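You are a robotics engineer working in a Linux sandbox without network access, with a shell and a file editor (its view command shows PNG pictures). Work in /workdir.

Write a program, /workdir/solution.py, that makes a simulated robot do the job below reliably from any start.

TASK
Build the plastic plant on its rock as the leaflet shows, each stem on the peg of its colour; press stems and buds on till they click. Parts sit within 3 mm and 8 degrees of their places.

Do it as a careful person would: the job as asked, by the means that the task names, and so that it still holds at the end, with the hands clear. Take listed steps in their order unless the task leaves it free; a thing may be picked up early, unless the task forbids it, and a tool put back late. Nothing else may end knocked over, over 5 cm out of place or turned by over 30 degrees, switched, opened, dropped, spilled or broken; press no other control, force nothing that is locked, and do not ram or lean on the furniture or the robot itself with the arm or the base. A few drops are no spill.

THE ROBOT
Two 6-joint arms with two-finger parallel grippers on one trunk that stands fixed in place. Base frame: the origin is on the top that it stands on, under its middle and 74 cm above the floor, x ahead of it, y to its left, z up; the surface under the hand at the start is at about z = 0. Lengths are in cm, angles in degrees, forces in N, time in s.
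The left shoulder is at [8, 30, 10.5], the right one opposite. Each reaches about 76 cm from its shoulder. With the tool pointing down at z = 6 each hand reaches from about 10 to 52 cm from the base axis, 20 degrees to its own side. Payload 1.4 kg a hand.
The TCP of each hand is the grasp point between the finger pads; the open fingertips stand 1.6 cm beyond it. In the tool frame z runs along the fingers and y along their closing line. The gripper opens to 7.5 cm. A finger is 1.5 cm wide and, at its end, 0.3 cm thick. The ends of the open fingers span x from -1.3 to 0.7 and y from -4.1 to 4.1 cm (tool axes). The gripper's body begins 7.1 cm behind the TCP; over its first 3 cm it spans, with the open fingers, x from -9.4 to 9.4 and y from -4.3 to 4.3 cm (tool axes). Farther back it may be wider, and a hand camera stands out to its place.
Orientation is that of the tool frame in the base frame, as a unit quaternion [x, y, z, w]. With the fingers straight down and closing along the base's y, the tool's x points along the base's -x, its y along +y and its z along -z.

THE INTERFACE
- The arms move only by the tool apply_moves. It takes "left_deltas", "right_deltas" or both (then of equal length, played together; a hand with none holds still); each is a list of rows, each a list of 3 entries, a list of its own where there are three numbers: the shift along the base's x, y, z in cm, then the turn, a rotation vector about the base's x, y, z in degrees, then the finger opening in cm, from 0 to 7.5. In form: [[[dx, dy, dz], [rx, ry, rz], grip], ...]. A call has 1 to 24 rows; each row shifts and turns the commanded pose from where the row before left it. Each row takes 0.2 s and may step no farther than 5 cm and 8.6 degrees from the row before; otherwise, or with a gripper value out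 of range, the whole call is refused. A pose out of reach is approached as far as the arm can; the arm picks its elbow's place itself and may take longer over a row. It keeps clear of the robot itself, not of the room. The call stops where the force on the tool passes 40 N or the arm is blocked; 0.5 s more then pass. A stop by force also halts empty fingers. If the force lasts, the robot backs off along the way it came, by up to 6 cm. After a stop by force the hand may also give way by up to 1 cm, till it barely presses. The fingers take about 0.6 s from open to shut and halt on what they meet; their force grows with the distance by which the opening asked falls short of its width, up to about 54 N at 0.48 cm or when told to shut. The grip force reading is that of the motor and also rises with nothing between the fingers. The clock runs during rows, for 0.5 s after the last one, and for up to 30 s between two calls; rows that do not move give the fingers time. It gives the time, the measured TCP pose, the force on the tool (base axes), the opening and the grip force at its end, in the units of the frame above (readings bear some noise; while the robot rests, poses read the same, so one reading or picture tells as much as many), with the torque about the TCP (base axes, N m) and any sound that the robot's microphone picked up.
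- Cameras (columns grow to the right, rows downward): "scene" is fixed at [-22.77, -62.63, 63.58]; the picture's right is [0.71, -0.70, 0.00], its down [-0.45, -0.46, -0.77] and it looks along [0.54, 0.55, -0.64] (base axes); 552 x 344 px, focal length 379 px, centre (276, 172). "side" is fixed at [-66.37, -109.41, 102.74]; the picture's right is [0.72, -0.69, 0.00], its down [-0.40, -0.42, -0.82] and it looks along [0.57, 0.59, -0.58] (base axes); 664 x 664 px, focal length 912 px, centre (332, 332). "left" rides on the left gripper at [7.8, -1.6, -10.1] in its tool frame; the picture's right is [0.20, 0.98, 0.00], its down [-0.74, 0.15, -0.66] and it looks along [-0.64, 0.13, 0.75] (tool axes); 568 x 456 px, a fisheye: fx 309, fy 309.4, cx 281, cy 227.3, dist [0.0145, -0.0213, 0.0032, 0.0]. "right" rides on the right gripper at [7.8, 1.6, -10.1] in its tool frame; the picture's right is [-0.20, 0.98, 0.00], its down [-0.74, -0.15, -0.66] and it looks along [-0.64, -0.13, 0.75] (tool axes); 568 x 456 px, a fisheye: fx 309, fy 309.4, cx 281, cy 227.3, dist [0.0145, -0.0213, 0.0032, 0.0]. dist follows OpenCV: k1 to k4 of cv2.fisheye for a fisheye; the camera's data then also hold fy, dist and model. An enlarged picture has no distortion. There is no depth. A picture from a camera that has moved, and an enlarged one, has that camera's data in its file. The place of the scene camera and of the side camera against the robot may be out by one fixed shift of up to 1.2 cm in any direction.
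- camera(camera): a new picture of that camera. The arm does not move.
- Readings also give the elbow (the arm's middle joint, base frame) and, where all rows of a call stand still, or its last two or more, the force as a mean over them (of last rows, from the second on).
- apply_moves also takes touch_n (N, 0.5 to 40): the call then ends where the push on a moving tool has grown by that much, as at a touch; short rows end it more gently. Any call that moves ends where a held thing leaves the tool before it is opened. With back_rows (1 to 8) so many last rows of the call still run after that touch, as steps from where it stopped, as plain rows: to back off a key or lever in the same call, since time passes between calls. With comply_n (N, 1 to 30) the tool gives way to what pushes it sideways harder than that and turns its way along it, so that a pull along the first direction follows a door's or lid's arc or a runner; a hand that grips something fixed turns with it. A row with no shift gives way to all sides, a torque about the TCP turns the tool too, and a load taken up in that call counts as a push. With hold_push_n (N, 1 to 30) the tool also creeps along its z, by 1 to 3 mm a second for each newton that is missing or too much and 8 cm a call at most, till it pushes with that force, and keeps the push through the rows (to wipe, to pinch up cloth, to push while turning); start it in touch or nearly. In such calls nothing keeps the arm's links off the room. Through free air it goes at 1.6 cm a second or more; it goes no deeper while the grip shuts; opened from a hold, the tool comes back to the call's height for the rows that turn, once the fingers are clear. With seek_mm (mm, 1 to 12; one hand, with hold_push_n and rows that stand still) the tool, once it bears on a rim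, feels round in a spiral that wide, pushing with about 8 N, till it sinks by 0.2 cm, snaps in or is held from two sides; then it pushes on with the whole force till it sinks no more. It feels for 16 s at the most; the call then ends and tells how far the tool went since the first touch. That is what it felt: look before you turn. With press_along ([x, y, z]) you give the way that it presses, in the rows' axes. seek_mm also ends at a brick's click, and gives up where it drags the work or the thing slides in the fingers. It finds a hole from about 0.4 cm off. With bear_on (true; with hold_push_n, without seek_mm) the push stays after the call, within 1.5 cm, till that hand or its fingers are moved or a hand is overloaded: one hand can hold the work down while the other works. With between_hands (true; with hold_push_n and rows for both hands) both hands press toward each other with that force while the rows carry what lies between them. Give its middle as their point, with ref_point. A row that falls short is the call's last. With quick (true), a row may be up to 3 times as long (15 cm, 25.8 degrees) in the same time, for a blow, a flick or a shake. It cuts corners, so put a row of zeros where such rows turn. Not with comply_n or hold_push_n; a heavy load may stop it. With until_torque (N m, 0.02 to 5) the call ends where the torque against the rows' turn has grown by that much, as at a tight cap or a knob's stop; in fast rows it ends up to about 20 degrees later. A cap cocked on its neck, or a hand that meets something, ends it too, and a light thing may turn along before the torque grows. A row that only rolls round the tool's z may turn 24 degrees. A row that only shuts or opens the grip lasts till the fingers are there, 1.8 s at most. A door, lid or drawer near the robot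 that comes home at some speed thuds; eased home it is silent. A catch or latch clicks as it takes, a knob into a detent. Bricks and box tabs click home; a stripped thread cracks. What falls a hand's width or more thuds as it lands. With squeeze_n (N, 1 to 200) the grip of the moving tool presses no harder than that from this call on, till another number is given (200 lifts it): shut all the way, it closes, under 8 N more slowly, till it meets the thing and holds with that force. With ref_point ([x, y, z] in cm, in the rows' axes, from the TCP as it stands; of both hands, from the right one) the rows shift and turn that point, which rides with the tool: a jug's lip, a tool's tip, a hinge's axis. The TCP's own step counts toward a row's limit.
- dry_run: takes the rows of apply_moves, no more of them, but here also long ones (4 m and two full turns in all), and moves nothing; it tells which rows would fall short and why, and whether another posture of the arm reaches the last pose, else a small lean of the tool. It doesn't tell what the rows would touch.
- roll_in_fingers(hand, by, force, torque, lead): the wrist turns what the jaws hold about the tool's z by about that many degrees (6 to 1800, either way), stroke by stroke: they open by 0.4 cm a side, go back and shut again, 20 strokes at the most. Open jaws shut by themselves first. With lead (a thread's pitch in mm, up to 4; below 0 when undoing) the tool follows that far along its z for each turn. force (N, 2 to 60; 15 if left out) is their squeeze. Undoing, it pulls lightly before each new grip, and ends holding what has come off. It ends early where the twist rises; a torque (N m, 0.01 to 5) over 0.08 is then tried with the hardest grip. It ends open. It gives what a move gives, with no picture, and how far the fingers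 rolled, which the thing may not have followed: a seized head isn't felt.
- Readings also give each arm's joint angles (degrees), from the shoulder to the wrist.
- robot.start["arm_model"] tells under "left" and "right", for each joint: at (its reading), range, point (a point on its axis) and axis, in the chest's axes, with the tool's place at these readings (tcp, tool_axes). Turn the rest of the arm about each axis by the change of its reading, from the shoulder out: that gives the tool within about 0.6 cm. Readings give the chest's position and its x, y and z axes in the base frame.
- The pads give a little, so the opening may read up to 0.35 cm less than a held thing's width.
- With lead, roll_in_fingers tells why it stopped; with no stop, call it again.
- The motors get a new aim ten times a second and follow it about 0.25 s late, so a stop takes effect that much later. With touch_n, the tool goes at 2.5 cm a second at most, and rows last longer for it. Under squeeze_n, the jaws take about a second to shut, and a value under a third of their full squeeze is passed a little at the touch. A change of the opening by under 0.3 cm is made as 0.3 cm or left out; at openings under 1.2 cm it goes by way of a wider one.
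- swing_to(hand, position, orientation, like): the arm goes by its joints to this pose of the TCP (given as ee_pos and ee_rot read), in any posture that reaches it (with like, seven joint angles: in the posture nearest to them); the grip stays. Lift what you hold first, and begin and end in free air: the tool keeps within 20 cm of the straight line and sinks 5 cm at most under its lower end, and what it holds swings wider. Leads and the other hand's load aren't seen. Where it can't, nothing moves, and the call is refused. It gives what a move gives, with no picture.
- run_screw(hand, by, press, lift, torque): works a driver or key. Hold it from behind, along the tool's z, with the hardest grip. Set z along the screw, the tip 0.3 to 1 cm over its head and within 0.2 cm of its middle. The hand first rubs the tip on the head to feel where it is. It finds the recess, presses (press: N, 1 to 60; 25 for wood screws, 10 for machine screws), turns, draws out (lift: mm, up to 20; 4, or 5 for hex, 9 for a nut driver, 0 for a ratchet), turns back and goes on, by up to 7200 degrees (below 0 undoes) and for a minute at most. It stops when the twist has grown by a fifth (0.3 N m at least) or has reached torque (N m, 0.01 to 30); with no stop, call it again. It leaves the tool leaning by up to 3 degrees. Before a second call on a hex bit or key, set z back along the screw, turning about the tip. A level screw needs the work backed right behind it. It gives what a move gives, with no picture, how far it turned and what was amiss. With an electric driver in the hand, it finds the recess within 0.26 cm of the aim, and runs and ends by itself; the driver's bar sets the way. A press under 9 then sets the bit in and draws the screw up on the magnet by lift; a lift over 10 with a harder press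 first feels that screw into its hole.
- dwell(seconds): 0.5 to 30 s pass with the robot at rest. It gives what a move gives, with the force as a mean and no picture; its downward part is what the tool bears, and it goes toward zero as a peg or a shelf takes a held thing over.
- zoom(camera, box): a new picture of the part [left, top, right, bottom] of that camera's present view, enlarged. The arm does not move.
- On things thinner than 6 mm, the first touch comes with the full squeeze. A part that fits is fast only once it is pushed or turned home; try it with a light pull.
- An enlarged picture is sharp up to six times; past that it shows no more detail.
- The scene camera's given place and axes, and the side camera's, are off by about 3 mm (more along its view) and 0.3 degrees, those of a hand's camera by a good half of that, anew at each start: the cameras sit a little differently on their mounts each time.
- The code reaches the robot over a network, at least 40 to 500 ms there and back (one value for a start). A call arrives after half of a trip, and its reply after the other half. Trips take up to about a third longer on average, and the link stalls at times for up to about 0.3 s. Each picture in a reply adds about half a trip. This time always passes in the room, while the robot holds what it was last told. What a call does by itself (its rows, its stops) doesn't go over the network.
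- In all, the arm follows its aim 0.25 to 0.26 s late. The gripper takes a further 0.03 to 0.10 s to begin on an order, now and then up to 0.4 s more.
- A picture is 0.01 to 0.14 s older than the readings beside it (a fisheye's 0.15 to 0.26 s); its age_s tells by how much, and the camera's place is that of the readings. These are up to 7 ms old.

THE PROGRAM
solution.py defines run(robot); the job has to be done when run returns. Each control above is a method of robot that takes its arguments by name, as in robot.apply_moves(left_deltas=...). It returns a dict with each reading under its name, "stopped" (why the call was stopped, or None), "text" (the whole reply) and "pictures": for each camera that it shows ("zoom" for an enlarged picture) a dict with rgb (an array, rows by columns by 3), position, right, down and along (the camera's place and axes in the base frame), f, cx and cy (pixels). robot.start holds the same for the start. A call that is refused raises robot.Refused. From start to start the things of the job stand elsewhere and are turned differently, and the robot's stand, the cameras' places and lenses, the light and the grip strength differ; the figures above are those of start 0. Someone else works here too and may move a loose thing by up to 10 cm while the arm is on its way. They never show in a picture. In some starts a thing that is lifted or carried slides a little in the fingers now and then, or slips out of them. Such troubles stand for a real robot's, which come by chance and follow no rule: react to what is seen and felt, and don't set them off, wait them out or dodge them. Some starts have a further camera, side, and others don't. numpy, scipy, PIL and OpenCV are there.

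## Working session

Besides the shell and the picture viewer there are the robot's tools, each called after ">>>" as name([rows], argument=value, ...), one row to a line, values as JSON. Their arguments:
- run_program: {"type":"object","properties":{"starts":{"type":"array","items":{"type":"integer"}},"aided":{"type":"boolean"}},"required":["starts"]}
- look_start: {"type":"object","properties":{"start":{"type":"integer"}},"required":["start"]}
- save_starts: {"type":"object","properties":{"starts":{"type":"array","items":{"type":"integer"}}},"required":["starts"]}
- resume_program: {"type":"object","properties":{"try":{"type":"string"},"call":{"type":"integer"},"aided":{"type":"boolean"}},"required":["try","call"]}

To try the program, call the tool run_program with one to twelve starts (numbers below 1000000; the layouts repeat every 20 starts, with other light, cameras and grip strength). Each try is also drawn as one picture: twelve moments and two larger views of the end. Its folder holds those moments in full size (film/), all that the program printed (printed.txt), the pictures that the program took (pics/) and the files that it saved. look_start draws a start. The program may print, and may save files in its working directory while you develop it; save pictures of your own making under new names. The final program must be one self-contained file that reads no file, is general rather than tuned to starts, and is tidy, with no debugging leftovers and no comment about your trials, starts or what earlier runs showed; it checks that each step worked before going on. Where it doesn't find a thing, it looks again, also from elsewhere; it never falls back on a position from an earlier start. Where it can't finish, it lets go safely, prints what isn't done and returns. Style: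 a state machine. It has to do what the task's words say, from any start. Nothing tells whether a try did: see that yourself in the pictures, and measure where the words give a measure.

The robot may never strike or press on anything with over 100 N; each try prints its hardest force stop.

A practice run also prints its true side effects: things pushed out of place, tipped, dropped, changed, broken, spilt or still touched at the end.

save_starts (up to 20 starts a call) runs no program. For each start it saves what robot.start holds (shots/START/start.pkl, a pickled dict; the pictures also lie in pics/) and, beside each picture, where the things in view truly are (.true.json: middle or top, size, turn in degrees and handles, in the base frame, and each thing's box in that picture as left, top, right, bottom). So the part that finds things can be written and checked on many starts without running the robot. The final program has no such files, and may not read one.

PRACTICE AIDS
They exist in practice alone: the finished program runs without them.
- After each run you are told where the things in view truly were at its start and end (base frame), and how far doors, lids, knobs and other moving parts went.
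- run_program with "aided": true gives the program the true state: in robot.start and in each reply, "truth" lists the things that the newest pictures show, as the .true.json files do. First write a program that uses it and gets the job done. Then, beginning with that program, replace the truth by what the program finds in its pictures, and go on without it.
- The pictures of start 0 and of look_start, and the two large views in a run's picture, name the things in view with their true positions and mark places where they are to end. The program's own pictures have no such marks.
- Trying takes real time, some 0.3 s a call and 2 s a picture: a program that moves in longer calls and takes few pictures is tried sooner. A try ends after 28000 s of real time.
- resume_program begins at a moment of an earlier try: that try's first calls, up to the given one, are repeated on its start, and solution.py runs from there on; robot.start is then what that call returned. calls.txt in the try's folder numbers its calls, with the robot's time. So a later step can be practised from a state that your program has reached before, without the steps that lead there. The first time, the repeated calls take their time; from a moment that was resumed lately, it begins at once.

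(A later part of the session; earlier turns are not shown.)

```bash
cd /workdir; cat src/f_job.py
```

```text
# --------------------------------------------------------------------------------------------
# Watching a part over its stem

@dataclass
class Fix:
    """What the cameras tell of a held part and the tip that it is to go on."""
    shift: np.ndarray  # from the part's mouth to the tip
    lean: np.ndarray   # the rotation vector that would make their axes agree
    spin: float = 0.0  # the turn that would set a ring's leaves right

    @property
    def twist(self):
        return self.lean + UP * self.spin


def triangulate(views, parts, tips):
    """Joins the fits in the carrier's and the watcher's pictures. Only differences within one
    picture count, so that the errors in the cameras' places drop out."""
    across = [unit(np.cross(tip.p - view.pose.p, tip.axis)) for view, tip in zip(views, tips)]
    upward = unit(np.cross(across[1], tips[1].p - views[1].pose.p))
    apart = [tip.p - part.p for part, tip in zip(parts, tips)]
    shift = np.linalg.solve(across + [upward], [across[0] @ apart[0], across[1] @ apart[1], upward @ apart[1]])
    lean = np.linalg.solve([np.cross(part.axis, n) for part, n in zip(parts, across)] + [parts[0].axis],
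                           [-np.degrees(n @ part.axis) for part, n in zip(parts, across)] + [0])
    return Fix(shift, lean)


class Tracker:
    """Follows a held part and its stem's tip in the cameras of the carrying and the watching hand."""

    def __init__(self, rig, scene, arm, stem):
        self.rig, self.arm, self.eye, self.load, self.stem = rig, arm, rig.other(arm), arm.load, stem
        self.goal, self.spike = scene.spike(stem)
        self.collar = scene.fitted([stem])[-1] if arm.load.kind.form == "bud" else None
        self.tip = self.own_tip = self.goal  # as the watcher sees it, and as the carrier does
        self.parallax = np.zeros(3)          # from the carrier's sight of a thing to the watcher's
        self.doubt = 1.8                     # of these, in cm

    def fit_tip(self, view, guess, reach, known=False):
        """The tip's pose in a picture. A short tip is looked for over the ring that it stands out of.

        known: whether the guess comes from this very camera posture, so that it stands if the tip is in shadow.
        """
        hidden = None
        if self.collar and reach > 0.4:
            kind, pose = self.collar.kind, self.collar.pose.shifted(guess.p - self.goal.p)
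            ring = match(view, kind.shape, kind.colour, spun(pose, 16), reach)
            if ring.quality > 0.45:
                guess, reach = Pose(ring.pose.along(HUB_HEIGHT + HOLE_DEPTH)), 0.25
            if view.pose.p[2] < guess.p[2] - HOLE_DEPTH:
                hidden = Shape(kind.shape.pieces[0] - UP * (HUB_HEIGHT + HOLE_DEPTH))
        spread = (0.2 + reach / 5, 1.5)
        found = match(view, self.spike, self.stem, rocked(view, guess, 3), reach, spread, hidden)
        if found.quality > (0.4 if reach < 0.5 else 0.55):
            return found.pose
        if not known:
            raise Trouble("the %s stem's tip is not in sight" % self.stem)
        return guess

    def find_tip(self):
        self.tip = self.fit_tip(self.rig.look(self.eye, self.goal.p - UP, 5.0), self.goal, 2.5)
        self.parallax = self.tip.p - self.goal.p

    def fit_load(self, arm, reach):
        """A picture from one hand's camera with the held part covered, and the part's pose in it."""
        kind = self.load.kind
        guess = (self.arm.tool @ self.load.pose).shifted(self.parallax * (arm is self.eye))
        view = self.rig.look(arm, guess.p - UP * 0.5, max(kind.radius + 0.4, 2.6) + max(0, self.doubt - 0.8))
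        jaws = fingers(self.arm.width).placed(self.load.pose.inverse())
        span = 50 if kind.form == "bud" and reach > 1 else 6
        guesses = spun(guess, 8) if kind.period else rocked(view, guess, span, 1.5 + span // 20)
        found = match(view, kind.shape, kind.colour, guesses, reach, (0.2 + reach / 3, 1.5), jaws)
        if found.quality < 0.45:
            raise Trouble("the %s hand's camera does not see the part" % arm.side)
        view.cover(kind.shape, found.pose)
        view.cover(jaws, found.pose)
        return view, found.pose

    def fix(self):
        kind = self.load.kind
        own_view, own = self.fit_load(self.arm, 0.5)
        self.load.pose = self.arm.tool.inverse() @ own
        side_view, side = self.fit_load(self.eye, self.doubt)
        self.parallax = side.p - own.p
        if not kind.period:
            self.tip = self.fit_tip(side_view, self.tip, 0.4, known=True)
        own_tip = self.fit_tip(own_view, self.own_tip, self.doubt)
        fix = triangulate([own_view, side_view], [own, side], [own_tip, self.tip])
        if kind.period:
            fix.spin = wrap(bearing(self.goal.R[:, 0]) - bearing(own.R[:, 0]), kind.period)
        self.own_tip, self.doubt = Pose(own.p + fix.shift), 0.7
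        return fix

    def adopt(self, fix):
        """Takes the part's lean, which its own hand's camera hardly sees, from the watcher."""
        own = self.arm.tool @ self.load.pose
        own = own.turned(swing(own.axis, rotation(-fix.lean) @ UP), self.arm.tool.along(0.8))
        self.load.pose = self.arm.tool.inverse() @ own

    def depth(self):
        """How far the tip has gone into the part; 0 if the part has slipped past it."""
        view, side = self.fit_load(self.eye, 1.0)
        mouth, tip, below = view.project(np.array([side.p, self.tip.p, self.tip.p - UP]))
        depth = (mouth - tip) @ (below - tip) / norm(below - tip) ** 2
        return depth * (norm(tip + depth * (below - tip) - mouth) < 0.6 * view.scale(side.p))


# --------------------------------------------------------------------------------------------
# The job

SQUEEZE = {"ring": 20, "stem": 200, "bud": 200}
LEAF_SQUEEZE = 8
LEAN_LIMIT = {"ring": 2.5, "stem": 2.5, "bud": 4.5}
SPIN_LIMIT, SPIN_TOLERANCE = 2.5, 4.0  # of a ring's leaves: over its stem, and in its place
SPIN_ALLOWED = 7.0  # where no hand can turn the ring any more
LONGEST_SLIDE, LAST_SLIDE = 6.5, 4.0  # of a ring down its stem: in the fingers, and by itself
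ENTERED = 0.22  # a tip that is so deep in a part has found its hole
TRIES, REGRIPS = 10, 5  # for each step
RETAKES = 8  # of rings that were knocked round, in the whole job


def grips(arm, part):
    """Whether the fingers stand as far apart as they should on this part."""
    least = 0.9 if part.rough else max(0.15, part.grip_width - 0.4 - 2.0 * part.upturned)
    return least < arm.width < part.grip_width + 0.4


class State(Enum):
    SURVEY = auto()
    REVIEW = auto()
    CHOOSE = auto()
    APPROACH = auto()
    GRASP = auto()
    SET_DOWN = auto()
    HOLD_OUT = auto()
    TAKE_OVER = auto()
    CARRY = auto()
    ALIGN = auto()
    INSERT = auto()
    SLIDE = auto()
    PRESS = auto()
    TWIST = auto()
    RELEASE = auto()
    CONFIRM = auto()
    RECOVER = auto()
    GIVE_UP = auto()
    DONE = auto()


class Job:
    """The state machine. Each state is the method of its name and returns the next state."""

    def __init__(self, robot):
        self.rig, self.scene = Rig(robot), Scene()
        self.planner = Planner(self.rig, self.scene)
        self.finder = Finder(self.rig, self.scene, self.planner)
        self.state = State.SURVEY
        self.steps, self.given_up = list(STEPS), []
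        self.flaws = {}     # what is wrong with the fitted parts, by stem and level
        self.suspect = []   # stems whose rings may have been knocked round
        self.plan = self.tracker = self.target = None
        self.mishaps = self.regrips = self.retakes = 0
        self.put_aside = False  # whether this step's part has been put down before

    def run(self):
        while self.state is not State.DONE:
            try:
                self.state = getattr(self, self.state.name.lower())()
            except (Trouble, np.linalg.LinAlgError, self.rig.robot.Refused) as trouble:
                print("%s: %s" % (self.state.name.lower(), trouble))
                self.mishaps += 1
                if self.state is State.GIVE_UP:
                    break
                self.state = State.RECOVER if self.mishaps < TRIES + 4 else State.GIVE_UP
        self.report()

    def report(self):
        for stem in PLANT:
            left = [KINDS[colour].name for at, colour in self.given_up + self.steps if at == stem]
            if left:
                print("not done at the %s peg: %s" % (stem, ", ".join(left)))
        for (stem, level), flaw in self.flaws.items():
            print("not done at the %s peg: the %s %s" % (stem, self.scene.built[stem][level].name, flaw))

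    @property
    def stem(self):
        return self.steps[0][0]

    @property
    def kind(self):
        return KINDS[self.steps[0][1]]

    @property
    def due(self):
        """This step's part, in its place."""
        return Part(self.kind, self.scene.seat(self.stem, len(self.scene.built[self.stem])))

    @property
    def arm(self):
        return self.plan.arm

    @property
    def load(self):
        return self.plan and self.arm.load

    @property
    def mouth(self):
        return self.arm.tool @ self.load.pose.p

    def holding(self):
        return self.load is not None and grips(self.arm, self.plan.part)

    def onward(self):
        """The state that the plan has next for a part in the hand."""
        if self.plan.spot:
            return State.SET_DOWN
        return State.HOLD_OUT if self.plan.passed else State.CARRY

    def see_load(self):
        if not self.finder.inspect_load(self.arm):
            raise Trouble("the part is not seen in the fingers")

    def let_go(self):
        """Opens the fingers and draws them off the part."""
        arm, opening = self.arm, self.plan.part.opening
        self.rig.grip(arm, opening)
        arm.load = None
        clear = self.planner.stand_off(arm, arm.tool, opening)
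        self.rig.glide(arm, arm.tool.shifted(UP * 4) if clear is None else arm.forward(clear))

    def seen_on_stem(self):
        """Looks whether this step's part is on its stem, and notes how it is turned."""
        due = self.due
        pose = self.finder.overlook(due, self.arm)
        if pose:
            self.scene.threaded = Part(self.kind, due.pose.turned(turn(2, due.spin_to(pose))))
        return pose is not None

    def go_on(self, steps):
        self.steps, self.mishaps, self.regrips, self.put_aside = steps, 0, 0, False
        self.scene.threaded, self.rig.clicked = None, False
        return State.CHOOSE

    def survey(self):
        """Finds the rock and the parts. A part that is not on the table may be on its stem."""
        wanted = [KINDS[colour] for _, colour in self.steps]
        self.finder.survey(wanted)
        if self.scene.rock is None:
            raise Trouble("the rock is not in sight")
        self.scene.enclose()
        if self.plan and self.kind in self.finder.missing(wanted):
            if self.seen_on_stem() or (self.scene.threaded and self.kind.period):
                return State.CONFIRM
        self.scene.threaded = None
        return State.CHOOSE

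    def review(self):
        """Looks over a stem's rings, and takes up its last step again if the top one has been turned."""
        stem = self.suspect.pop()
        built = self.scene.built[stem]
        turned = self.finder.turned_rings(stem, SPIN_TOLERANCE) if len(built) > 1 else {}
        self.flaws.update({(stem, level): "is turned wrongly"
                           for level, spin in turned.items() if abs(spin) > SPIN_ALLOWED})
        spin = turned.get(len(built) - 1)
        if spin is None or self.retakes == RETAKES:
            return State.CHOOSE
        self.retakes += 1
        self.go_on([(stem, built.pop().colour)] + self.steps)
        self.flaws.pop((stem, len(built)), None)
        self.scene.threaded = Part(self.kind, self.due.pose.turned(turn(2, spin)))
        return State.CONFIRM

    def choose(self):
        if self.suspect:
            return State.REVIEW
        if not self.steps:
            for arm in sorted(self.rig.arms, key=lambda arm: self.plan is not None and arm is not self.arm):
                self.planner.park(arm)
            return State.DONE
        parts = [part for part in self.scene.loose if part.kind is self.kind]
        if not parts:
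            raise Trouble("no %s is in sight" % self.kind.name)
        self.plan = self.planner.plan(parts, self.stem)
        return State.APPROACH

    def approach(self):
        """Goes near the part and looks at it afresh."""
        arm, part, kind = self.arm, self.plan.part, self.kind
        self.planner.failed.append((arm, self.plan.tool))
        self.planner.make_room(arm, part.pose.p)
        arm.opening = part.opening
        self.planner.go(arm, self.planner.stand_off(arm, self.plan.tool, part.opening))
        if self.scene.threaded:
            pose = self.finder.inspect_threaded(arm, part, 8)
            if pose is None:
                return State.CONFIRM
            self.plan.follow(pose)
            return State.GRASP
        found = self.finder.inspect(arm, kind, [part.pose] + resting(kind, part.middle * [1, 1, 0]), 2.5)
        if found.quality < (0.55 if kind.form == "stem" else 0.62):
            raise Trouble("the part is not where it was")
        before = part.pose
        self.plan.follow(settled(found.pose))
        if norm(part.pose.p - before.p) > 2.5 or angle_between(before.axis, part.pose.axis) > 12:
            self.mishaps += 1
            return State.CHOOSE
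        return State.GRASP

    def grasp(self):
        arm, part, kind = self.arm, self.plan.part, self.kind
        if part.way_out is None:
            self.rig.straddle(arm, self.plan.tool, 0.0 if part.standing else -0.6)
        else:
            self.suspect = list(PLANT)
            self.rig.glide(arm, self.plan.tool.shifted(backward(self.plan.tool) * 2 + UP * 1.5))
            self.rig.glide(arm, self.plan.tool.shifted(UP * -0.2), 0.4)
        self.rig.grip(arm, 0, LEAF_SQUEEZE if part.upturned else SQUEEZE[kind.form])
        arm.load = Part(kind, arm.tool.inverse() @ part.pose)
        part.rough |= part.upturned and not self.holding()
        if not self.holding():
            raise Trouble("the fingers did not close on the part")
        self.planner.failed.pop()
        if self.scene.threaded and kind.period:
            return State.TWIST
        if self.scene.threaded:
            self.finder.inspect_load(arm)
            return State.PRESS
        self.scene.loose.remove(part)
        if part.way_out is not None:
            for shift in (UP * 0.8, part.way_out):
                self.rig.glide(arm, arm.tool.shifted(shift), 0.6)
        elif kind.period and part.pose.tilt < 1:
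            self.scene.vacant.append(part.pose.p)
        self.rig.glide(arm, arm.tool.shifted(UP * 3))
        if not part.rough:
            self.see_load()
        return self.onward()

    def hold_out(self):
        """Holds the part out, top first, toward the other hand."""
        offer = self.planner.offer(self.arm, self.load, self.arm.width)
        if offer is None:
            self.mishaps += 1
            return State.SET_DOWN
        self.planner.park(self.rig.other(self.arm))
        self.planner.go(self.arm, offer)
        self.see_load()
        return State.TAKE_OVER

    def take_over(self):
        """Takes the part with the other hand, as if it stood on the table."""
        giver, taker, kind = self.arm, self.rig.other(self.arm), self.kind
        offered = Part(kind, giver.tool @ self.load.pose)
        plans = self.planner.receptions(giver, giver.joints, giver.width, offered)
        if not plans:
            raise Trouble("the other hand cannot get at the part")
        plan = plans[self.mishaps % len(plans)]
        taker.opening = kind.opening
        self.planner.go(taker, taker.solve(plan.ready))
        found = self.finder.inspect(taker, kind, spun(plan.part.pose, 16 * bool(kind.period)), 2.5)
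        note("offer %.2f" % found.quality, found.pose.p - plan.part.pose.p, "tilt %.0f" % found.pose.tilt, angle_between(found.pose.axis, plan.part.pose.axis), taker.joints)
        if found.quality < 0.55:
            raise Trouble("the other hand does not see the part")
        plan.follow(found.pose)
        self.rig.glide(taker, plan.ready)
        self.rig.glide(taker, plan.tool, 0.5)
        self.rig.grip(taker, 0, SQUEEZE[kind.form])
        note("taker", taker.width, taker.force, giver.width, giver.force, taker.tool.R.T @ (taker.tool.p - plan.tool.p))
        if abs(taker.width - kind.grip_width) > 0.4:
            self.rig.grip(taker, kind.opening)
            self.rig.glide(taker, plan.ready)
            raise Trouble("the other hand did not close on the part")
        self.rig.grip(giver, self.plan.part.opening)
        giver.load, taker.load = None, Part(kind, taker.tool.inverse() @ plan.part.pose)
        plan.part.pose = Pose(self.plan.part.middle * [1, 1, 0], turn(2, bearing(plan.tool.R[:, 1])))
        plan.tool = plan.part.pose @ taker.load.pose.inverse()
        self.plan = plan
        for arm in (giver, taker):
            self.rig.glide(arm, arm.tool.shifted(-4 * arm.tool.axis))
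        self.planner.park(giver)
        self.see_load()
        return State.CARRY

    def set_down(self):
        """Puts the part on the table: at the planned spot, or else wherever it can go."""
        arm, part = self.arm, self.plan.part
        for spot in filter(None, [self.plan.spot, *self.planner.set_downs(arm, part, self.load), part.pose]):
            tool = self.plan.tool if spot is part.pose else spot @ self.load.pose.inverse()
            try:
                self.planner.make_room(arm, spot.p)
                self.planner.go(arm, arm.solve(tool.shifted(UP * 3), 0.0))
                self.rig.descend(arm, tool, self.load.pose.p, 1.5, 0.3, -0.4)
            except NoWay:
                continue
            self.scene.loose.append(Part(self.kind, spot))
            self.finder.trace(self.scene.loose[-1])
            self.mishaps += part.rough or self.put_aside
            self.put_aside = True
            self.let_go()
            return State.CHOOSE if self.mishaps < TRIES else State.RECOVER
        raise NoWay("the part cannot be put down")

    def carry(self):
        """Brings the watching hand to its post and the part over its stem."""
        arm, eye = self.arm, self.rig.other(self.arm)
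        placing = (self.planner.placing(arm, self.load, self.stem, variant=self.mishaps)
                   or self.planner.placing(arm, self.load, self.stem, spare=-0.3))
        if placing is None:
            self.mishaps += 1
            note("!! cannot go on as held")
            return State.SET_DOWN
        hover, watch = placing
        eye.opening = 7.5
        if self.planner.hinders(arm, watch, self.stem):
            self.planner.park(arm)
        self.planner.go(eye, watch)
        self.tracker = Tracker(self.rig, self.scene, arm, self.stem)
        self.tracker.find_tip()
        self.planner.go(arm, arm.raised(hover, 1.5))
        self.rig.move(arm, [arm.raised(hover, 0.7 * (self.kind.form == "bud"))])
        return State.ALIGN

    def align(self):
        """Steers the part till lowering it by the shoulder brings its mouth on the tip."""
        arm = self.arm
        for attempt in range(12):
            fix = self.tracker.fix()
            point, tip = self.load.pose.p, self.mouth + fix.shift
            miss = arm.miss(self.mouth, fix.shift)
            gap = -max(fix.shift[2], arm.split(self.mouth, fix.shift)[1][2, 2])
            room = 0.35 + 2.5 * abs(arm.jacobian(arm.joints, tip)[2, WRIST_PITCH])
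            near = 0.45 if self.kind.form == "bud" else room + 0.2
            note("align", attempt, fix.shift, fix.twist.round(1), "miss %.2f gap %.2f" % (miss, gap))
            if norm(fix.twist) > 10:
                self.tracker.adopt(fix)
                raise Trouble("the part sits askew in the fingers")
            excess = max(norm(fix.lean) - LEAN_LIMIT[self.kind.form], abs(fix.spin) - SPIN_LIMIT)
            straight = excess < 0.15 * attempt
            if straight and miss < 0.06 + 0.005 * attempt and 0 < gap < 1.7 * near:
                self.target = tip
                self.tracker.adopt(fix)
                return State.INSERT
            goal = arm.tool.turned(rotation(fix.twist * (not straight)), self.mouth).shifted(fix.shift)
            if gap < room - 0.3:
                self.rig.nod(arm, room + 0.3 - gap, point)
            if straight and miss < 0.6 and gap < room + 0.9:
                self.rig.steer(arm, point, tip, 0.04)
                self.rig.lower(arm, point, tip, near)
            else:
                self.rig.descend(arm, goal, point, room + 1.2, 0.1, near + 0.2 * (attempt == 0))
        raise Trouble("the part does not come to rest over the tip")

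    def insert(self):
        """Lowers the part onto the tip and sees that it has gone over it."""
        arm, point = self.arm, self.load.pose.p
        self.rig.lower(arm, point, self.target, -0.6)
        depth = self.tracker.depth()
        note("insert", 0, "%.2f" % depth, arm.force)
        if depth < ENTERED:
            self.rig.press(arm, arm.tool, point, 2.5, 1.3, False)
            self.rig.relax(arm)
            depth = self.tracker.depth()
            note("insert", 1, "%.2f" % depth, arm.force)
        if depth < ENTERED:
            self.rig.nod(arm, 1.0 + max(0, (self.target - self.mouth)[2]), point)
            self.mishaps += 1
            note("!! rests on the tip")
            return State.ALIGN if self.mishaps < TRIES else State.RECOVER
        self.target, self.scene.threaded = self.mouth + UP * depth, self.due
        can_press = self.kind.form != "ring" and angle_between(arm.tool.axis, -UP) < 45
        return State.PRESS if can_press else State.SLIDE

    def slide(self):
        """Takes the part down its stem till it has only a short way left to slide by itself."""
        arm, way = self.arm, norm(self.tracker.goal.p - self.scene.threaded.pose.p)
        depth = self.planner.slide(arm, self.stem, min(way - LAST_SLIDE, LONGEST_SLIDE))
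        if depth > 1.5:
            self.rig.glide(arm, arm.tool.shifted(-UP * depth))
            note("slid %.1f" % depth, arm.force)
            self.rig.relax(arm)
        else:
            self.rig.lower(arm, self.load.pose.p, self.target, -1.0)
        return State.RELEASE

    def press(self):
        """Sets the part straight and pushes ever harder till it clicks."""
        arm, point = self.arm, self.load.pose.p
        start = arm.tool.turned(swing((arm.tool @ self.load.pose).axis, UP), self.mouth)
        note("lean", rotation_vector(start.R @ arm.tool.R.T))
        for force in range(5, min(21 + 6 * self.regrips, 33), 3):
            if not self.rig.clicked:
                self.rig.press(arm, start, point, force, 2.0 * (force > 12), self.kind.form == "stem")
                note("press", force, arm.tool.p - start.p, arm.force, arm.width)
        self.rig.relax(arm)
        return State.RELEASE

    def twist(self):
        """Turns a ring on its stem till its leaves stand as the leaflet shows."""
        arm, ring = self.arm, self.scene.threaded
        self.rig.glide(arm, arm.tool.shifted(UP * 0.3))
        for _ in range(3):
            if angle_between(arm.tool.axis, -UP) < 45:  # else the camera sees the leaves edge-on
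                ring.pose = self.finder.inspect_threaded(arm, ring, 40) or ring.pose
            spin = ring.spin_to(self.due.pose)
            note("twist", spin, arm.force)
            if abs(spin) < 1.5:
                break
            self.rig.glide(arm, arm.tool.turned(turn(2, spin), self.mouth))
            self.rig.relax(arm)
            ring.pose = ring.pose.turned(turn(2, spin))
        return State.RELEASE

    def release(self):
        self.let_go()
        return State.CONFIRM if self.seen_on_stem() or self.rig.clicked else State.SURVEY

    def confirm(self):
        """Counts the part as fitted, or takes it again to turn it or to press it home."""
        spin = self.scene.threaded.spin_to(self.due.pose)
        if not (abs(spin) < SPIN_TOLERANCE if self.kind.period else self.rig.clicked):
            self.regrips += 1
            note("!! no click" if not spin else "!! spun %.0f" % spin)
            plan = self.planner.regrip(self.scene.threaded, spin) if self.regrips < REGRIPS else None
            if plan:
                self.plan, self.mishaps = plan, 0
                return State.APPROACH
            if not spin or abs(spin) > SPIN_ALLOWED:
                level = len(self.scene.built[self.stem])
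                self.flaws[self.stem, level] = "is turned wrongly" if spin else "has not clicked"
        self.scene.built[self.stem].append(self.kind)
        return self.go_on(self.steps[1:])

    def recover(self):
        """Gets clear and tries again; after too many tries it leaves that stem as it is."""
        if not self.steps:
            return State.DONE
        if self.load and self.scene.threaded:
            return State.RELEASE
        if self.holding():
            self.rig.glide(self.arm, self.arm.tool.shifted(UP * 3))
            self.planner.park(self.rig.other(self.arm))
            if self.mishaps >= TRIES:
                return State.SET_DOWN
            self.planner.park(self.arm)
            return self.onward() if self.finder.inspect_load(self.arm) else State.SET_DOWN
        if self.load:
            lost = Part(self.kind, self.arm.tool @ self.load.pose)
            self.finder.trace(lost)
            if norm((lost.pose.p - self.scene.rock.p)[:2]) < 18:
                self.suspect = list(PLANT)
            self.let_go()
            if norm((lost.pose.p - self.due.pose.p)[:2]) < 8 and self.seen_on_stem():
                return State.CONFIRM
        if self.scene.threaded and (self.rig.clicked or self.seen_on_stem()):
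            return State.CONFIRM
        if self.mishaps < TRIES:
            return State.SURVEY
        self.given_up += [step for step in self.steps if step[0] == self.stem]
        return self.go_on([step for step in self.steps if step not in self.given_up])

    def give_up(self):
        """The last resort: lowers a held part straight down till it rests, and lets go of it."""
        if self.load:
            corners = (self.arm.tool @ self.load.pose) @ self.kind.shape.corners
            self.rig.feel_down(self.arm, corners[:, 2].min())
            self.let_go()
        return State.DONE


def run(robot):
    Job(robot).run()
```

```bash
cd /workdir; cat src/d_plan.py
```

```text
# --------------------------------------------------------------------------------------------
# What stands where, and ways between it

FIXED_POSTS = [(0, 0, 6, 70), (6, 30, 4.5, 13), (6, -30, 4.5, 13)]  # trunk and arm bases
CLUTTER_HEIGHT = 8.0   # of whatever stands beside the work
LEAFLET_SLOPE = 0.45
PARKED = (0, 20, 22, 30)
TRAVEL_GAP, WORK_GAP = 2.0, 0.7
ARM_GAP = 2.0          # kept between the arms, beyond those
FINGER_GAP = 0.7       # kept between the hands where both hold one part
HOVER = 1.5


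@dataclass
class Leeway:
    """How bold a plan may be."""
    verge: float = 6.5    # how far beside the work a low hand may go
    spare: float = 0.5    # room kept for a part that sits askew in the fingers
    brush: float = 0.0    # how far the hand may reach in among leaves and rock
    pitch: float = 71.0   # how far from upright the hand may be over a stem
    anyhow: bool = False  # whether a fallen part may be pinched anyhow


LEEWAYS = [Leeway(), Leeway(spare=0), Leeway(spare=0, pitch=81), Leeway(20, pitch=81),
           *(Leeway(20, 0, brush, 135, True) for brush in (0, 0.6, 1.2, 2.0))]


@dataclass(eq=False)
class Part:
    kind: Kind
    pose: Pose
    rough: bool = False  # whether it is pinched anyhow, only to be put in a better place
    way_out: np.ndarray = None  # the shift that takes it from under the plant's leaves, if it lies there

    @property
    def middle(self):
        return self.pose.along(self.kind.height / 2)

    @property
    def standing(self):
        return self.pose.tilt < (90 if self.kind.form == "ring" else 45)

    @property
    def upturned(self):
        return self.kind.form == "ring" and not self.standing

    @property
    def awkward(self):
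        """A fallen ring or stem is taken where it is widest, and has to go to the other hand."""
        return not self.standing and self.kind.form != "bud"

    @property
    def grip_width(self):
        if self.rough:
            return max(2 * self.kind.radius, self.kind.height)
        return 2 * self.kind.radius if self.awkward else self.kind.grip_width

    @property
    def opening(self):
        return max(2.6, self.grip_width + 1.3)

    def spin_to(self, pose):
        """The least turn about the upright that sets its leaves as in this pose; 0 for round parts."""
        period = self.kind.period
        return wrap(bearing(pose.R[:, 0]) - bearing(self.pose.R[:, 0]), period) if period else 0.0

    def posts(self, brush):
        """Upright cylinders (x, y, radius, top) that enclose the part, but for its leaves' ends."""
        lean, radius = norm(self.pose.axis[:2]), self.kind.radius
        ends = np.linspace(self.kind.height, 0, int(self.kind.height * lean) + 2)
        posts = [(x, y, radius, z + radius * lean) for x, y, z in map(self.pose.along, ends)]
        if brush and self.kind.form == "ring":
            return [(x, y, r, z) for post in posts for x, y, _, top in [post]
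                    for r, z in ((1.0, top), (radius - brush / 2, top - brush))]
        return posts


class Scene:
    """What is known of the table."""

    def __init__(self):
        self.loose = []
        self.vacant = []    # flat places that rings were taken from
        self.rock = None    # at the middle peg's foot, x toward the white peg
        self.built = {stem: [] for stem in PLANT}
        self.threaded = None  # a part that is on its stem or peg, but not yet known to be home
        self.bounds = None  # of the work: its back, right and left
        self.leeway = LEEWAYS[0]

    def enclose(self):
        """Widens the bounds of the work to hold the rock and all loose parts."""
        places = np.array([self.rock @ [x, 0, 0] for x in (-9, 9)] + [part.middle for part in self.loose])
        back, right, left = self.bounds or (0, np.inf, -np.inf)
        self.bounds = (max(back, places[:, 0].max() + 3.5), min(right, places[:, 1].min()),
                       max(left, places[:, 1].max()))

    def floor(self, point):
        """The height of the rock's shoulder or of the table, whichever is under a point."""
        x, y, _ = self.rock.inverse() @ point
        return (ROCK_TOP - 0.3) * (np.hypot(max(0, abs(x) - 7), y) < 4)

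    def free_places(self):
        """Flat places to put a part down: where rings lay, and in front of the rock."""
        return self.vacant + [np.array([self.rock.p[0] - 15, y, 0.0]) for y in (-9, 0, 9)]

    def seat(self, stem, level):
        """Where the part belongs that has so many parts under it."""
        return self.rock @ Pose([PEG_PLACES[stem], 0, HUB_HEIGHT * level], turn(2, STAGGER * (level - 1)))

    def spike(self, stem):
        """The tip that the next part goes on, and the shape that shows under it."""
        level = len(self.built[stem])
        length = STEM_LENGTH[stem] - HUB_HEIGHT * level if level else PEG_HEIGHT
        shape = Shape(rod_piece(0, length)) if level else PEG
        return self.seat(stem, level).shifted(UP * length), shape.placed(Pose(-UP * length))

    def fitted(self, stems=PLANT):
        return [Part(kind, self.seat(stem, level))
                for stem in stems for level, kind in enumerate(self.built[stem])]

    def way_out(self, part):
        """The level shift that takes a loose part out from under the plant's leaves; None if it lies clear."""
        x, y, _ = self.rock.inverse() @ part.middle
        away = self.rock.R @ unit(np.array([x - np.clip(x, -7, 7), y, 0]))
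        pairs = list(product(part.posts(0), [post for fitted in self.fitted() for post in fitted.posts(0)]))
        for distance in np.arange(0, 8, 0.5):
            if all(norm(own[:2] + away[:2] * distance - other[:2]) > own[2] + other[2] + 0.8
                   for own, other in pairs):
                break
        return away * distance if distance else None

    def posts(self, but=None):
        """Upright cylinders round everything but one loose part or one stem of the plant."""
        parts = self.loose + [self.threaded] * (self.threaded is not None and but not in PLANT)
        parts = [part for part in parts if part is not but]
        parts += self.fitted([stem for stem in PLANT if stem != but])
        brush = self.leeway.brush
        posts = FIXED_POSTS + [post for part in parts for post in part.posts(brush)]
        if self.rock:
            posts += [(*(self.rock @ [x, 0, 0])[:2], 4.5 - brush, ROCK_TOP - brush / 2)
                      for x in (-7, -3.5, 0, 3.5, 7)]
        return np.array(posts, float)

    def gaps(self, points, posts):
        """How far each point is from the posts, the leaflet and whatever is beside the work."""
        x, y, z = points.T
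        across = np.hypot(x[:, None] - posts[:, 0], y[:, None] - posts[:, 1]) - posts[:, 2]
        gaps = np.maximum(across, z[:, None] - posts[:, 3]).min(1)
        if self.bounds is None:
            return np.minimum(gaps, np.maximum(z - max(STEM_LENGTH.values()) - 1, 24 - x))
        back, right, left = self.bounds
        beside = np.maximum(np.minimum(y - right, left - y) + self.leeway.verge, z - CLUTTER_HEIGHT)
        return np.minimum.reduce([gaps, beside, back + LEAFLET_SLOPE * z - x, z + 0.3])


def block(low, high, step):
    """Points on the faces of a box."""
    grid = np.stack(np.meshgrid(*[np.linspace(a, b, int((b - a) / step) + 2)
                                  for a, b in zip(low, high)]), -1).reshape(-1, 3)
    return grid[((grid == low) | (grid == high)).any(1)]


def backward(tool):
    """The level direction in which the fingers come off an upright rod."""
    return unit(np.cross(UP, tool.R[:, 1]))


def fingers(width):
    """The fingers in the tool's frame."""
    tip = [(0.72, 1.62, 0.32), (-0.58, 1.62, 0.32), (-4.5, -2.8, 1.3), (0.72, -2.8, 1.3)]
    root = tip[2:] + [(-9.4, -5.3, 2.5), (-9.4, -6.0, 2.5), (0.72, -6.0, 2.5)]
    return Shape(*[np.array([[x, side * (width / 2 + thickness * face), z]
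                             for x, z, thickness in outline for face in (0, 1)])
                   for side in (1, -1) for outline in (tip, root)])


FINGERTIPS = np.array([[0.72, 0, 1.62], [-0.58, 0, 1.62]])


def palm(width):
    half = max(4.6, width / 2 + 3.2)
    return np.array([-9.9, -half, -10]), np.array([1.5, half, -6])


@lru_cache
def hand_spheres(sign, width):
    """Spheres (x, y, z, radius) in the tool's frame that stand for the hand."""
    edges = [np.linspace(piece[i], piece[i - 2], 6) for piece in fingers(width).pieces
             for i in range(len(piece))]
    camera = block([6.3, 1.6 * sign - 2, -13], [9.6, 1.6 * sign + 2, -8.3], 2.0)
    groups = ((np.concatenate(edges), 0.0), (block(*palm(width), 2.0), 0.6), (camera, 0.6),
              (np.linspace([6, 0, -12], [0, 0, -14], 4), 1.5),
              (np.linspace([-4.4, 0, -12], [-4.4, 0, -20], 3), 4.0))
    return np.concatenate([np.c_[points, np.full(len(points), radius)] for points, radius in groups])


def holding(part, R, height, depth):
    """The tool's pose that has the part's axis, at this height, so far beyond the TCP."""
    return Pose(part.pose.along(height) - R @ [0.05, 0, depth], R)


@dataclass
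class Plan:
    arm: Arm
    part: Part
    tool: Pose            # the grasp
    cost: float = 0.0
    spot: Pose = None     # where the part is first put down, if it cannot go straight to its stem
    passed: bool = False  # whether it first goes to the other hand

    @property
    def load(self):
        return Part(self.part.kind, self.tool.inverse() @ self.part.pose)

    @property
    def ready(self):
        """The tool's pose drawn back beyond the part's top."""
        pose = self.part.pose
        top = pose.along(self.part.kind.height)
        return self.tool.shifted(pose.axis * (5 + pose.axis @ (top - self.tool.p)))

    def follow(self, pose):
        """Moves the grasp along to where the part is now seen."""
        before, self.part.pose = self.part.pose, pose
        matrix = swing(before.axis, pose.axis)
        if self.part.upturned:
            spin = wrap(bearing(pose.R.T @ matrix @ before.R[:, 0]), self.part.kind.period)
            matrix = rotation(-spin * pose.axis) @ matrix
        self.tool = self.tool.turned(matrix, before.p).shifted(pose.p - before.p)


class Planner:
    """Checks postures against the scene and finds routes. A load is a Part in the tool's frame."""

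    def __init__(self, rig, scene):
        self.rig, self.scene = rig, scene
        self.failed = []  # the arms and tool poses of grasps that came to nothing

    @staticmethod
    def body(arm, q, width, load=None):
        """Centres and radii of spheres for the hand, its load and the links; and the hand's count."""
        tool, places, _ = arm.chain(q)
        hand = hand_spheres(arm.sign, round(width))
        points, radii = hand[:, :3], hand[:, 3]
        if load:
            corners, spine = load.kind.shape.corners, np.linspace(0 * UP, load.kind.height * UP, 8)
            corners = load.pose @ np.r_[corners[::len(corners) // 40], spine]
            points, radii = np.r_[points, corners], np.r_[radii, np.zeros(len(corners))]
        links = np.concatenate([np.linspace(places[i + 1], places[i], 6, endpoint=False) for i in (1, 2, 3)])
        return np.r_[tool @ points, np.delete(links, [4, 5], 0)], np.r_[radii, np.full(16, 4.0)], len(hand)

    def gauge(self, arm, width, load=None, but=None, other=None):
        """A function that tells how much room the arm has at given joint angles.

        other: the other arm's (joint angles, finger opening, load), if not as it is now.
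        """
        second = self.rig.other(arm)
        centres, sizes, _ = self.body(second, *(other or (second.joints, second.width, second.load)))
        tree, posts = cKDTree(centres), self.scene.posts(but)

        def room(q):
            points, radii, count = self.body(arm, q, width, load)
            distance, nearest = tree.query(points, distance_upper_bound=14)
            apart = distance - np.r_[sizes, 0][nearest] - ARM_GAP
            upper_arm = np.linspace(*arm.chain(q)[1][1:3], 10)
            own = norm(points[:count, None] - upper_arm, axis=-1).min() - 4.5
            return min((np.minimum(self.scene.gaps(points, posts), apart) - radii).min(), own)
        return room

    def route(self, arm, goal, narrow=0.0):
        """Joint angles to pass on a clear way to the goal, or None.

        So far from its ends (narrow) the way may stay as tight as it is there.
        """
        room = self.gauge(arm, max(arm.opening, arm.width if arm.load else 0), arm.load)
        nodes = [arm.joints, goal]
        ends = [(arm.forward(q).p, min(room(q), TRAVEL_GAP) - 0.4) for q in nodes]
        for q in nodes[:2]:
            nodes += [arm.raised(q, height) for height in (4, 9, 16)]
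            nodes += [arm.posture(q[0], *place) for place in (PARKED[1:], (30, 30, 50))]
            nodes += [arm.solve(arm.forward(q).shifted(backward(arm.forward(q)) * 7 + UP * 3))]
        nodes = [q for i, q in enumerate(nodes)
                 if i < 2 or (q is not None and (q > JOINT_LIMITS[:, 0] + 3).all())]
        places = [arm.forward(q).p for q in nodes]

        def length(i, j):
            return norm(places[i] - places[j]) + 0.15 * abs(nodes[i] - nodes[j]).sum() + 2

        def clear(i, j):
            for q in np.linspace(nodes[i], nodes[j], int(length(i, j) / 1.5) + 2):
                p = arm.forward(q).p
                if room(q) < min(TRAVEL_GAP, *(gap + 0.15 * max(0, norm(p - end) - narrow)
                                               for end, gap in ends)):
                    return False
            return True

        queue, reached = [(0.0, 0.0, [0])], set()
        while queue:
            _, cost, path = heapq.heappop(queue)
            if path[-1] in reached or (len(path) > 1 and not clear(*path[-2:])):
                continue
            if path[-1] == 1:
                return [nodes[i] for i in path[1:]]
            reached.add(path[-1])
            for i in set(range(len(nodes))) - reached:
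                further = cost + length(path[-1], i)
                heapq.heappush(queue, (further + (i != 1) * length(i, 1), further, path + [i]))
        return None

    def go(self, arm, goal):
        path = None if goal is None else self.route(arm, goal) or self.route(arm, goal, 14.0)
        if path is None:
            raise NoWay("there is no clear way for the %s arm" % arm.side)
        self.rig.move(arm, path)
        self.rig.settle(arm)
        if abs(arm.joints - goal).max() > 1.5:
            self.rig.move(arm, [goal])

    def park(self, arm, outward=0.0):
        goal = arm.posture(-outward, *PARKED[1:])
        if abs(goal - arm.joints).max() > 5:
            self.go(arm, goal)

    def make_room(self, arm, place):
        """Parks the other arm, and farther out if this one is to reach across to a place."""
        self.park(self.rig.other(arm), np.clip(3 * (arm.sign * place[1] - 6), 0, 25))

    def parked(self, arm):
        return arm.posture(*PARKED), 7.5

    def fits(self, arm, tool, width, load=None, but=None, spare=0.0):
< truncated lines 333-343 >
...ce + UP * height))
            if q is not None and room(q) > 1.0:
                return q
        return None

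    def placings(self, arm, load, stem, liking=0.0):
        """(turn from the arm's own plane, tool pose) that put the load's mouth on the stem's tip."""
        tip, period = self.scene.spike(stem)[0], load.kind.period or 12.0
        tool = tip @ load.pose.inverse()
        askew = wrap(bearing(tool.R[:, 1]) - 90 - bearing(tip.p - arm.base))
        turns = sorted(wrap(askew, period) + period * np.arange(-3, 4), key=lambda a: abs(a - liking))
        return [(angle, tool.turned(turn(2, angle - askew), tip.p)) for angle in turns]

    def placing(self, arm, load, stem, askew=45.0, spare=0.0, variant=0):
        """Joint angles to hover over the stem's tip with and those for the watching arm, or None.

        Each variant favours other lines of sight.
        """
        width = load.kind.grip_width
        for angle, tool in self.placings(arm, load, stem, (0, 0, 20, -20)[variant % 4]):
            high, hover, low = (tool.shifted(UP * height) for height in (HOVER + 1.5, HOVER, -1.2))
            q = self.fits(arm, hover, width, load, stem, spare) if abs(angle) < askew else None
            lens = Lens(arm.picture, hover @ arm.mount)
            if (q is not None and arm.solve(high, 1 + 12 * spare) is not None
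                    and lens.shows(lens.project(tool @ load.pose.p - UP), 20 * spare)
                    and self.fits(arm, low, width + 1.5, but=stem, spare=min(spare, 0)) is not None):
                watch = self.watch(self.rig.other(arm), stem, q, load, spare, variant)
                if watch is not None:
                    return q, watch
        return None

    def watch(self, eye, stem, carrier_q, load, spare, variant):
        """Joint angles from which the free hand's camera sees the stem's tip across the other's view."""
        carrier, tip = self.rig.other(eye), self.scene.spike(stem)[0].p
        rooms = [self.gauge(eye, 7.5, other=(carrier.raised(carrier_q, height), load.kind.opening, load))
                 for height in (0, 5, 10)]
        posts = self.scene.posts(stem)
        facing = bearing(carrier.forward(carrier_q).R[:, 1]) - 90
        slopes = (30, 26, 34, 22) if load.kind.period else (15, 20, 10, 26)  # leaves glare when seen flat
        liking = (0, 30, -30)[variant % 3]
        options = [((rank + variant) % 4 + abs(distance - 24) / 3 + abs(aside - liking) / 15,
                    slope, distance, aside) for rank, slope in enumerate(slopes)
                   for distance in (24, 27, 30, 33) for aside in range(-45, 46, 15)]
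        for _, slope, distance, aside in sorted(options):
            yaw = bearing(tip - eye.base) + aside
            camera = tip - turn(2, yaw) @ turn(1, slope) @ [distance, 0, 0]
            R = leaning(yaw, 74 - slope)
            q = eye.solve(Pose(camera - R @ eye.mount.p, R))
            if (q is None or camera[2] < 9.5 or abs(abs(wrap(yaw - facing)) - 90) > 38 - 10 * spare
                    or any(room(q) < TRAVEL_GAP + spare for room in rooms)):
                continue
            sight = np.linspace(camera, tip, 25)[:-2]
            if (self.scene.gaps(sight, posts).min() > 0.8
                    and self.beside(sight, carrier, carrier_q, load.kind.opening) > 0.7 + spare / 2):
                return q
        return None

    def beside(self, sight, arm, q, width, load=None):
        """How far an arm stays from the points of a line of sight."""
        centres, radii, _ = self.body(arm, q, width, load)
        return (norm(sight[:, None] - centres, axis=-1) - radii).min()

    def hinders(self, arm, watch, stem):
        """Whether the arm, where it is, keeps the other one from its post or from seeing the tip."""
        eye = self.rig.other(arm)
        sight = np.linspace(eye.forward(watch) @ eye.mount.p, self.scene.spike(stem)[0].p, 25)
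        return (self.gauge(eye, 7.5)(watch) < TRAVEL_GAP + 1 or self.route(eye, watch) is None
                or self.beside(sight, arm, arm.joints, arm.width, arm.load) < 3.0)

    @staticmethod
    def ways(part, radial):
        """Ways to take a part from the bearing radial: (cost, the tool's orientation,
        the point on the part's axis that the fingers meet, how far beyond the TCP it is)."""
        kind, pose = part.kind, part.pose
        onto = swing(UP, pose.axis)
        if part.rough:
            return [(abs(pitch - 15) / 15 + abs(aside) / 40, leaning(radial + aside, pitch),
                     kind.height / 2, 1.2)
                    for pitch in (15, 0, 30, 45, -15, -30) for aside in range(-120, 121, 12)]
        if part.standing:
            steep, depth = (50, 58, 61) if kind.period and pose.p[2] > 3 else (), kind.grip_depth
            if part.way_out is not None:
                steep, depth = (44, 50), 1.25
            return [(abs(pitch - 22) / 5 + abs(aside) / 40, onto @ leaning(radial + aside, pitch),
                     kind.grip_height, depth)
                    for pitch in (22, 30, 38, 12, 0, -15, -25, -32, *steep) for aside in range(-108, 109, 6)]
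        if part.upturned:
            onto = swing(-UP, pose.axis)
            headings = bearing(onto.T @ pose.R[:, 0]) + 90 + np.arange(kind.period / 2, 360, kind.period)
            return [(abs(pitch - 12) / 10 + abs(wrap(heading - radial)) / 40,
                     onto @ leaning(heading, pitch), LEAF_TIPS, 1.1)
                    for pitch in (10, 20, 30, 38, 44, 0, -15, -28)
                    for heading in {*headings % 360, *(headings + 180) % 360}]
        height, best = (kind.grip_height, 42) if kind.form == "bud" else (HUB_HEIGHT / 2, 88)
        return [(abs(abs(pitch) - best) / 20 + 2 * (pitch < 0),
                 onto @ leaning(bearing(pose.axis) + 180 * (pitch < 0), pitch), height, 1.2)
                for pitch in (42, 50, 58, 68, 78, 88, 100, 115, 130, -65, -85, -100, -115)]

    def grasps(self, part):
        """Plans to take a part, the handiest first."""
        lowest = (part.pose @ part.kind.shape.corners)[:, 2].min()
        plans = []
        for arm in self.rig.arms:
            way = (part.pose.p - arm.base)[:2]
            for cost, R, height, depth in self.ways(part, bearing(way)):
                tool = holding(part, R, height, depth)
                floor = max(lowest, self.scene.floor(part.pose.along(height)))
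                tool = tool.shifted(UP * max(0, floor + 0.45 - (tool @ FINGERTIPS)[:, 2].min()))
                if arm.solve(tool) is not None:
                    cost += sum(2.5 + 4 * (np.trace(R.T @ old.R) > 2.9)
                                for tried, old in self.failed if tried is arm and norm(tool.p - old.p) < 2)
                    plans.append(Plan(arm, part, tool, cost + abs(norm(way) - 32) / 10))
        return sorted(plans, key=lambda plan: plan.cost)

    def can_take(self, arm, part, tool):
        return (self.fits(arm, tool, part.opening, but=part) is not None
                and arm.solve(tool.shifted(UP * 3)) is not None
                and self.stand_off(arm, tool, part.opening) is not None)

    def permitted(self, plan):
        """Whether the robot itself allows a grasp, and a little more."""
        arm = plan.arm
        q = arm.solve(plan.tool)
        return self.rig.permits(arm, [arm.posture(q[0], *PARKED[1:]),
                                      self.stand_off(arm, plan.tool, plan.part.opening),
                                      arm.raised(q, -0.5) + np.eye(6)[WRIST_PITCH]])

    def takes(self, part):
        """Those of the grasps that are clear."""
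        return (plan for plan in self.grasps(part)
                if self.can_take(plan.arm, part, plan.tool) and self.permitted(plan))

    def direct(self, parts, stem, margin=0.0):
        """The best plan that takes one of these parts straight to the stem, or None.

        margin: by how much the hand has to stay more upright than the leeway allows.
        """
        def cost(plan):
            askew = abs(self.placings(plan.arm, plan.load, stem)[0][0]) if plan.part.kind.period else 0
            return plan.cost + askew / 15 + norm((self.scene.spike(stem)[0].p - plan.arm.base)[:2]) / 10

        leeway = self.scene.leeway
        plans = [plan for part in parts if not part.awkward for plan in self.grasps(part)]
        for plan in sorted(plans, key=cost):
            if (180 - plan.load.pose.tilt < leeway.pitch - margin
                    and self.can_take(plan.arm, plan.part, plan.tool)
                    and self.placing(plan.arm, plan.load, stem, 25.0, leeway.spare) and self.permitted(plan)):
                return plan
        return None

    def set_downs(self, arm, part, load):
        """Poses in which the arm can put a part down, standing or lying as before, the nearest first."""
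        kind, posts = part.kind, self.scene.posts(part)
        axis = UP if part.standing else -UP if part.upturned else unit(part.pose.axis * [1, 1, 0])
        level = part.pose if part.rough else part.pose.turned(swing(part.pose.axis, axis), part.middle)
        foot = np.r_[part.middle[:2], (level @ kind.shape.corners)[:, 2].min()]
        places = sorted(self.scene.free_places(), key=lambda place: norm(place - foot))
        places += [foot] * (part.way_out is None)
        for place, angle in product(places, (0, 30, -30, 60, -60, 90, -90, 120, -120, 150, -150)):
            pose = level.turned(turn(2, angle), part.middle).shifted(place - foot)
            spine = np.linspace(pose.p, pose.along(kind.height), 8)
            room = self.scene.gaps(np.c_[spine[:, :2], np.full(8, 1.4)], posts).min()
            if room > min(kind.radius + 0.7, 1.5) and self.can_take(arm, part, pose @ load.pose.inverse()):
                yield pose

    def by_table(self, parts, stem):
        """A plan that first puts one of these parts where it can be taken properly, or None."""
        for part in (part for part in parts if not part.awkward):
            for plan in islice(self.takes(part), 3):
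                for plan.spot in self.set_downs(plan.arm, part, plan.load):
                    if self.direct([Part(part.kind, plan.spot)], stem, 10.0):
                        return plan
        return None

    def by_hands(self, parts):
        """A plan that passes one of these parts to the other hand; or None."""
        for part in (part for part in parts if part.awkward):
            for plan in islice(self.takes(part), 8):
                if self.offer(plan.arm, plan.load, part.grip_width) is not None:
                    plan.passed = True
                    return plan
        return None

    def offer(self, giver, load, width):
        """Joint angles at which a hand holds its load out, top first, to the other hand; or None."""
        place, toward = np.array([36.0, -5.0 * giver.sign, 28.0]), np.array([-0.3, giver.sign, 1.0])
        tools = [Pose(place, leaning(bearing(place - giver.base) + aside, pitch) @ turn(2, roll))
                 for aside in (0, 30, -30) for pitch in range(30, 121, 15) for roll in range(-90, 91, 30)]
        best, most = None, 2
        for tool in sorted(tools, key=lambda tool: angle_between((tool @ load.pose).axis, toward))[:25]:
            q = self.fits(giver, tool, width, load, spare=0.5)
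            count = 0 if q is None else len(self.receptions(giver, q, width, Part(load.kind, tool @ load.pose)))
            if count > most:
                best, most = q, count
        return best

    def receptions(self, giver, q, width, part):
        """Plans for the other hand to take a part out of the giver's fingers, the handiest first."""
        taker, kind, onto = self.rig.other(giver), part.kind, swing(UP, part.pose.axis)
        room = self.gauge(taker, kind.opening, other=(q, width))
        height = kind.grip_height if kind.period else max(kind.grip_height, 5.6)
        plans = []
        for pitch, heading in product((22, 30), range(0, 360, 12)):
            plan = Plan(taker, part, holding(part, onto @ leaning(heading, pitch), height, kind.grip_depth))
            grasp, ready = taker.solve(plan.tool, 10.0), taker.solve(plan.ready, 6.0)
            if grasp is None or ready is None:
                continue
            if room(grasp) > FINGER_GAP - ARM_GAP and room(ready) > 0:
                plan.cost = pitch + abs(grasp[WRIST_ROLL]) / 5 - 10 * min(room(grasp), 0)
                plans.append(plan)
        return sorted(plans, key=lambda plan: plan.cost)

    def clearing(self, part):
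        """A plan that only moves a part from a tight place into the open; or None."""
        for plan in islice(self.takes(part), 8):
            if part.way_out is None or self.can_take(plan.arm, part, plan.tool.shifted(part.way_out + UP)):
                plan.spot = next(self.set_downs(plan.arm, part, plan.load), None)
                if plan.spot:
                    return plan
        return None

    def by_pinch(self, parts):
        """A plan to clear one of these parts that pinches it anyhow, if the leeway allows; or None."""
        for part in parts:
            part.rough = self.scene.leeway.anyhow and not part.standing and part.kind.form != "stem"
            plan = part.rough and self.clearing(part)
            if plan:
                return plan
            part.rough = False
        return None

    def plan(self, parts, stem):
        """The least bold plan. A part under the leaves is got out first, before more leaves cover it."""
        for part in parts:
            part.rough, part.way_out = False, self.scene.way_out(part)
        covered = [part for part in parts if part.way_out is not None]
        for part, self.scene.leeway in product(covered, LEEWAYS[3:]):
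            plan = self.clearing(part) or self.by_pinch([part])
            if plan:
                return plan
        parts = [part for part in parts if part not in covered]
        for self.scene.leeway in LEEWAYS:
            plan = (self.direct(parts, stem) or self.by_table(parts, stem) or self.by_hands(parts)
                    or self.by_pinch(parts))
            if plan:
                return plan
        raise NoWay("no hand can take the part")

    def regrip(self, part, spin):
        """A plan to take hold of a part that sits on its stem and to turn it by so much; or None."""
        self.scene.leeway = LEEWAYS[0]
        return next((plan for plan in self.takes(part)
                     if self.can_take(plan.arm, part, plan.tool.turned(turn(2, spin), part.pose.p))), None)

    def slide(self, arm, stem, most):
        """How far, up to most, the hand can take a ring down its stem."""
        room = self.gauge(arm, arm.load.kind.opening, but=stem)
        depth, least = 0.0, np.clip(room(arm.joints) - 0.3, 0.3, 1.2)
        for trial in np.linspace(0, max(0, most), 6)[1:]:
            q = arm.solve(arm.tool.shifted(-UP * trial))
            if q is None or room(q) < least:
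                break
            depth = trial
        return depth
```

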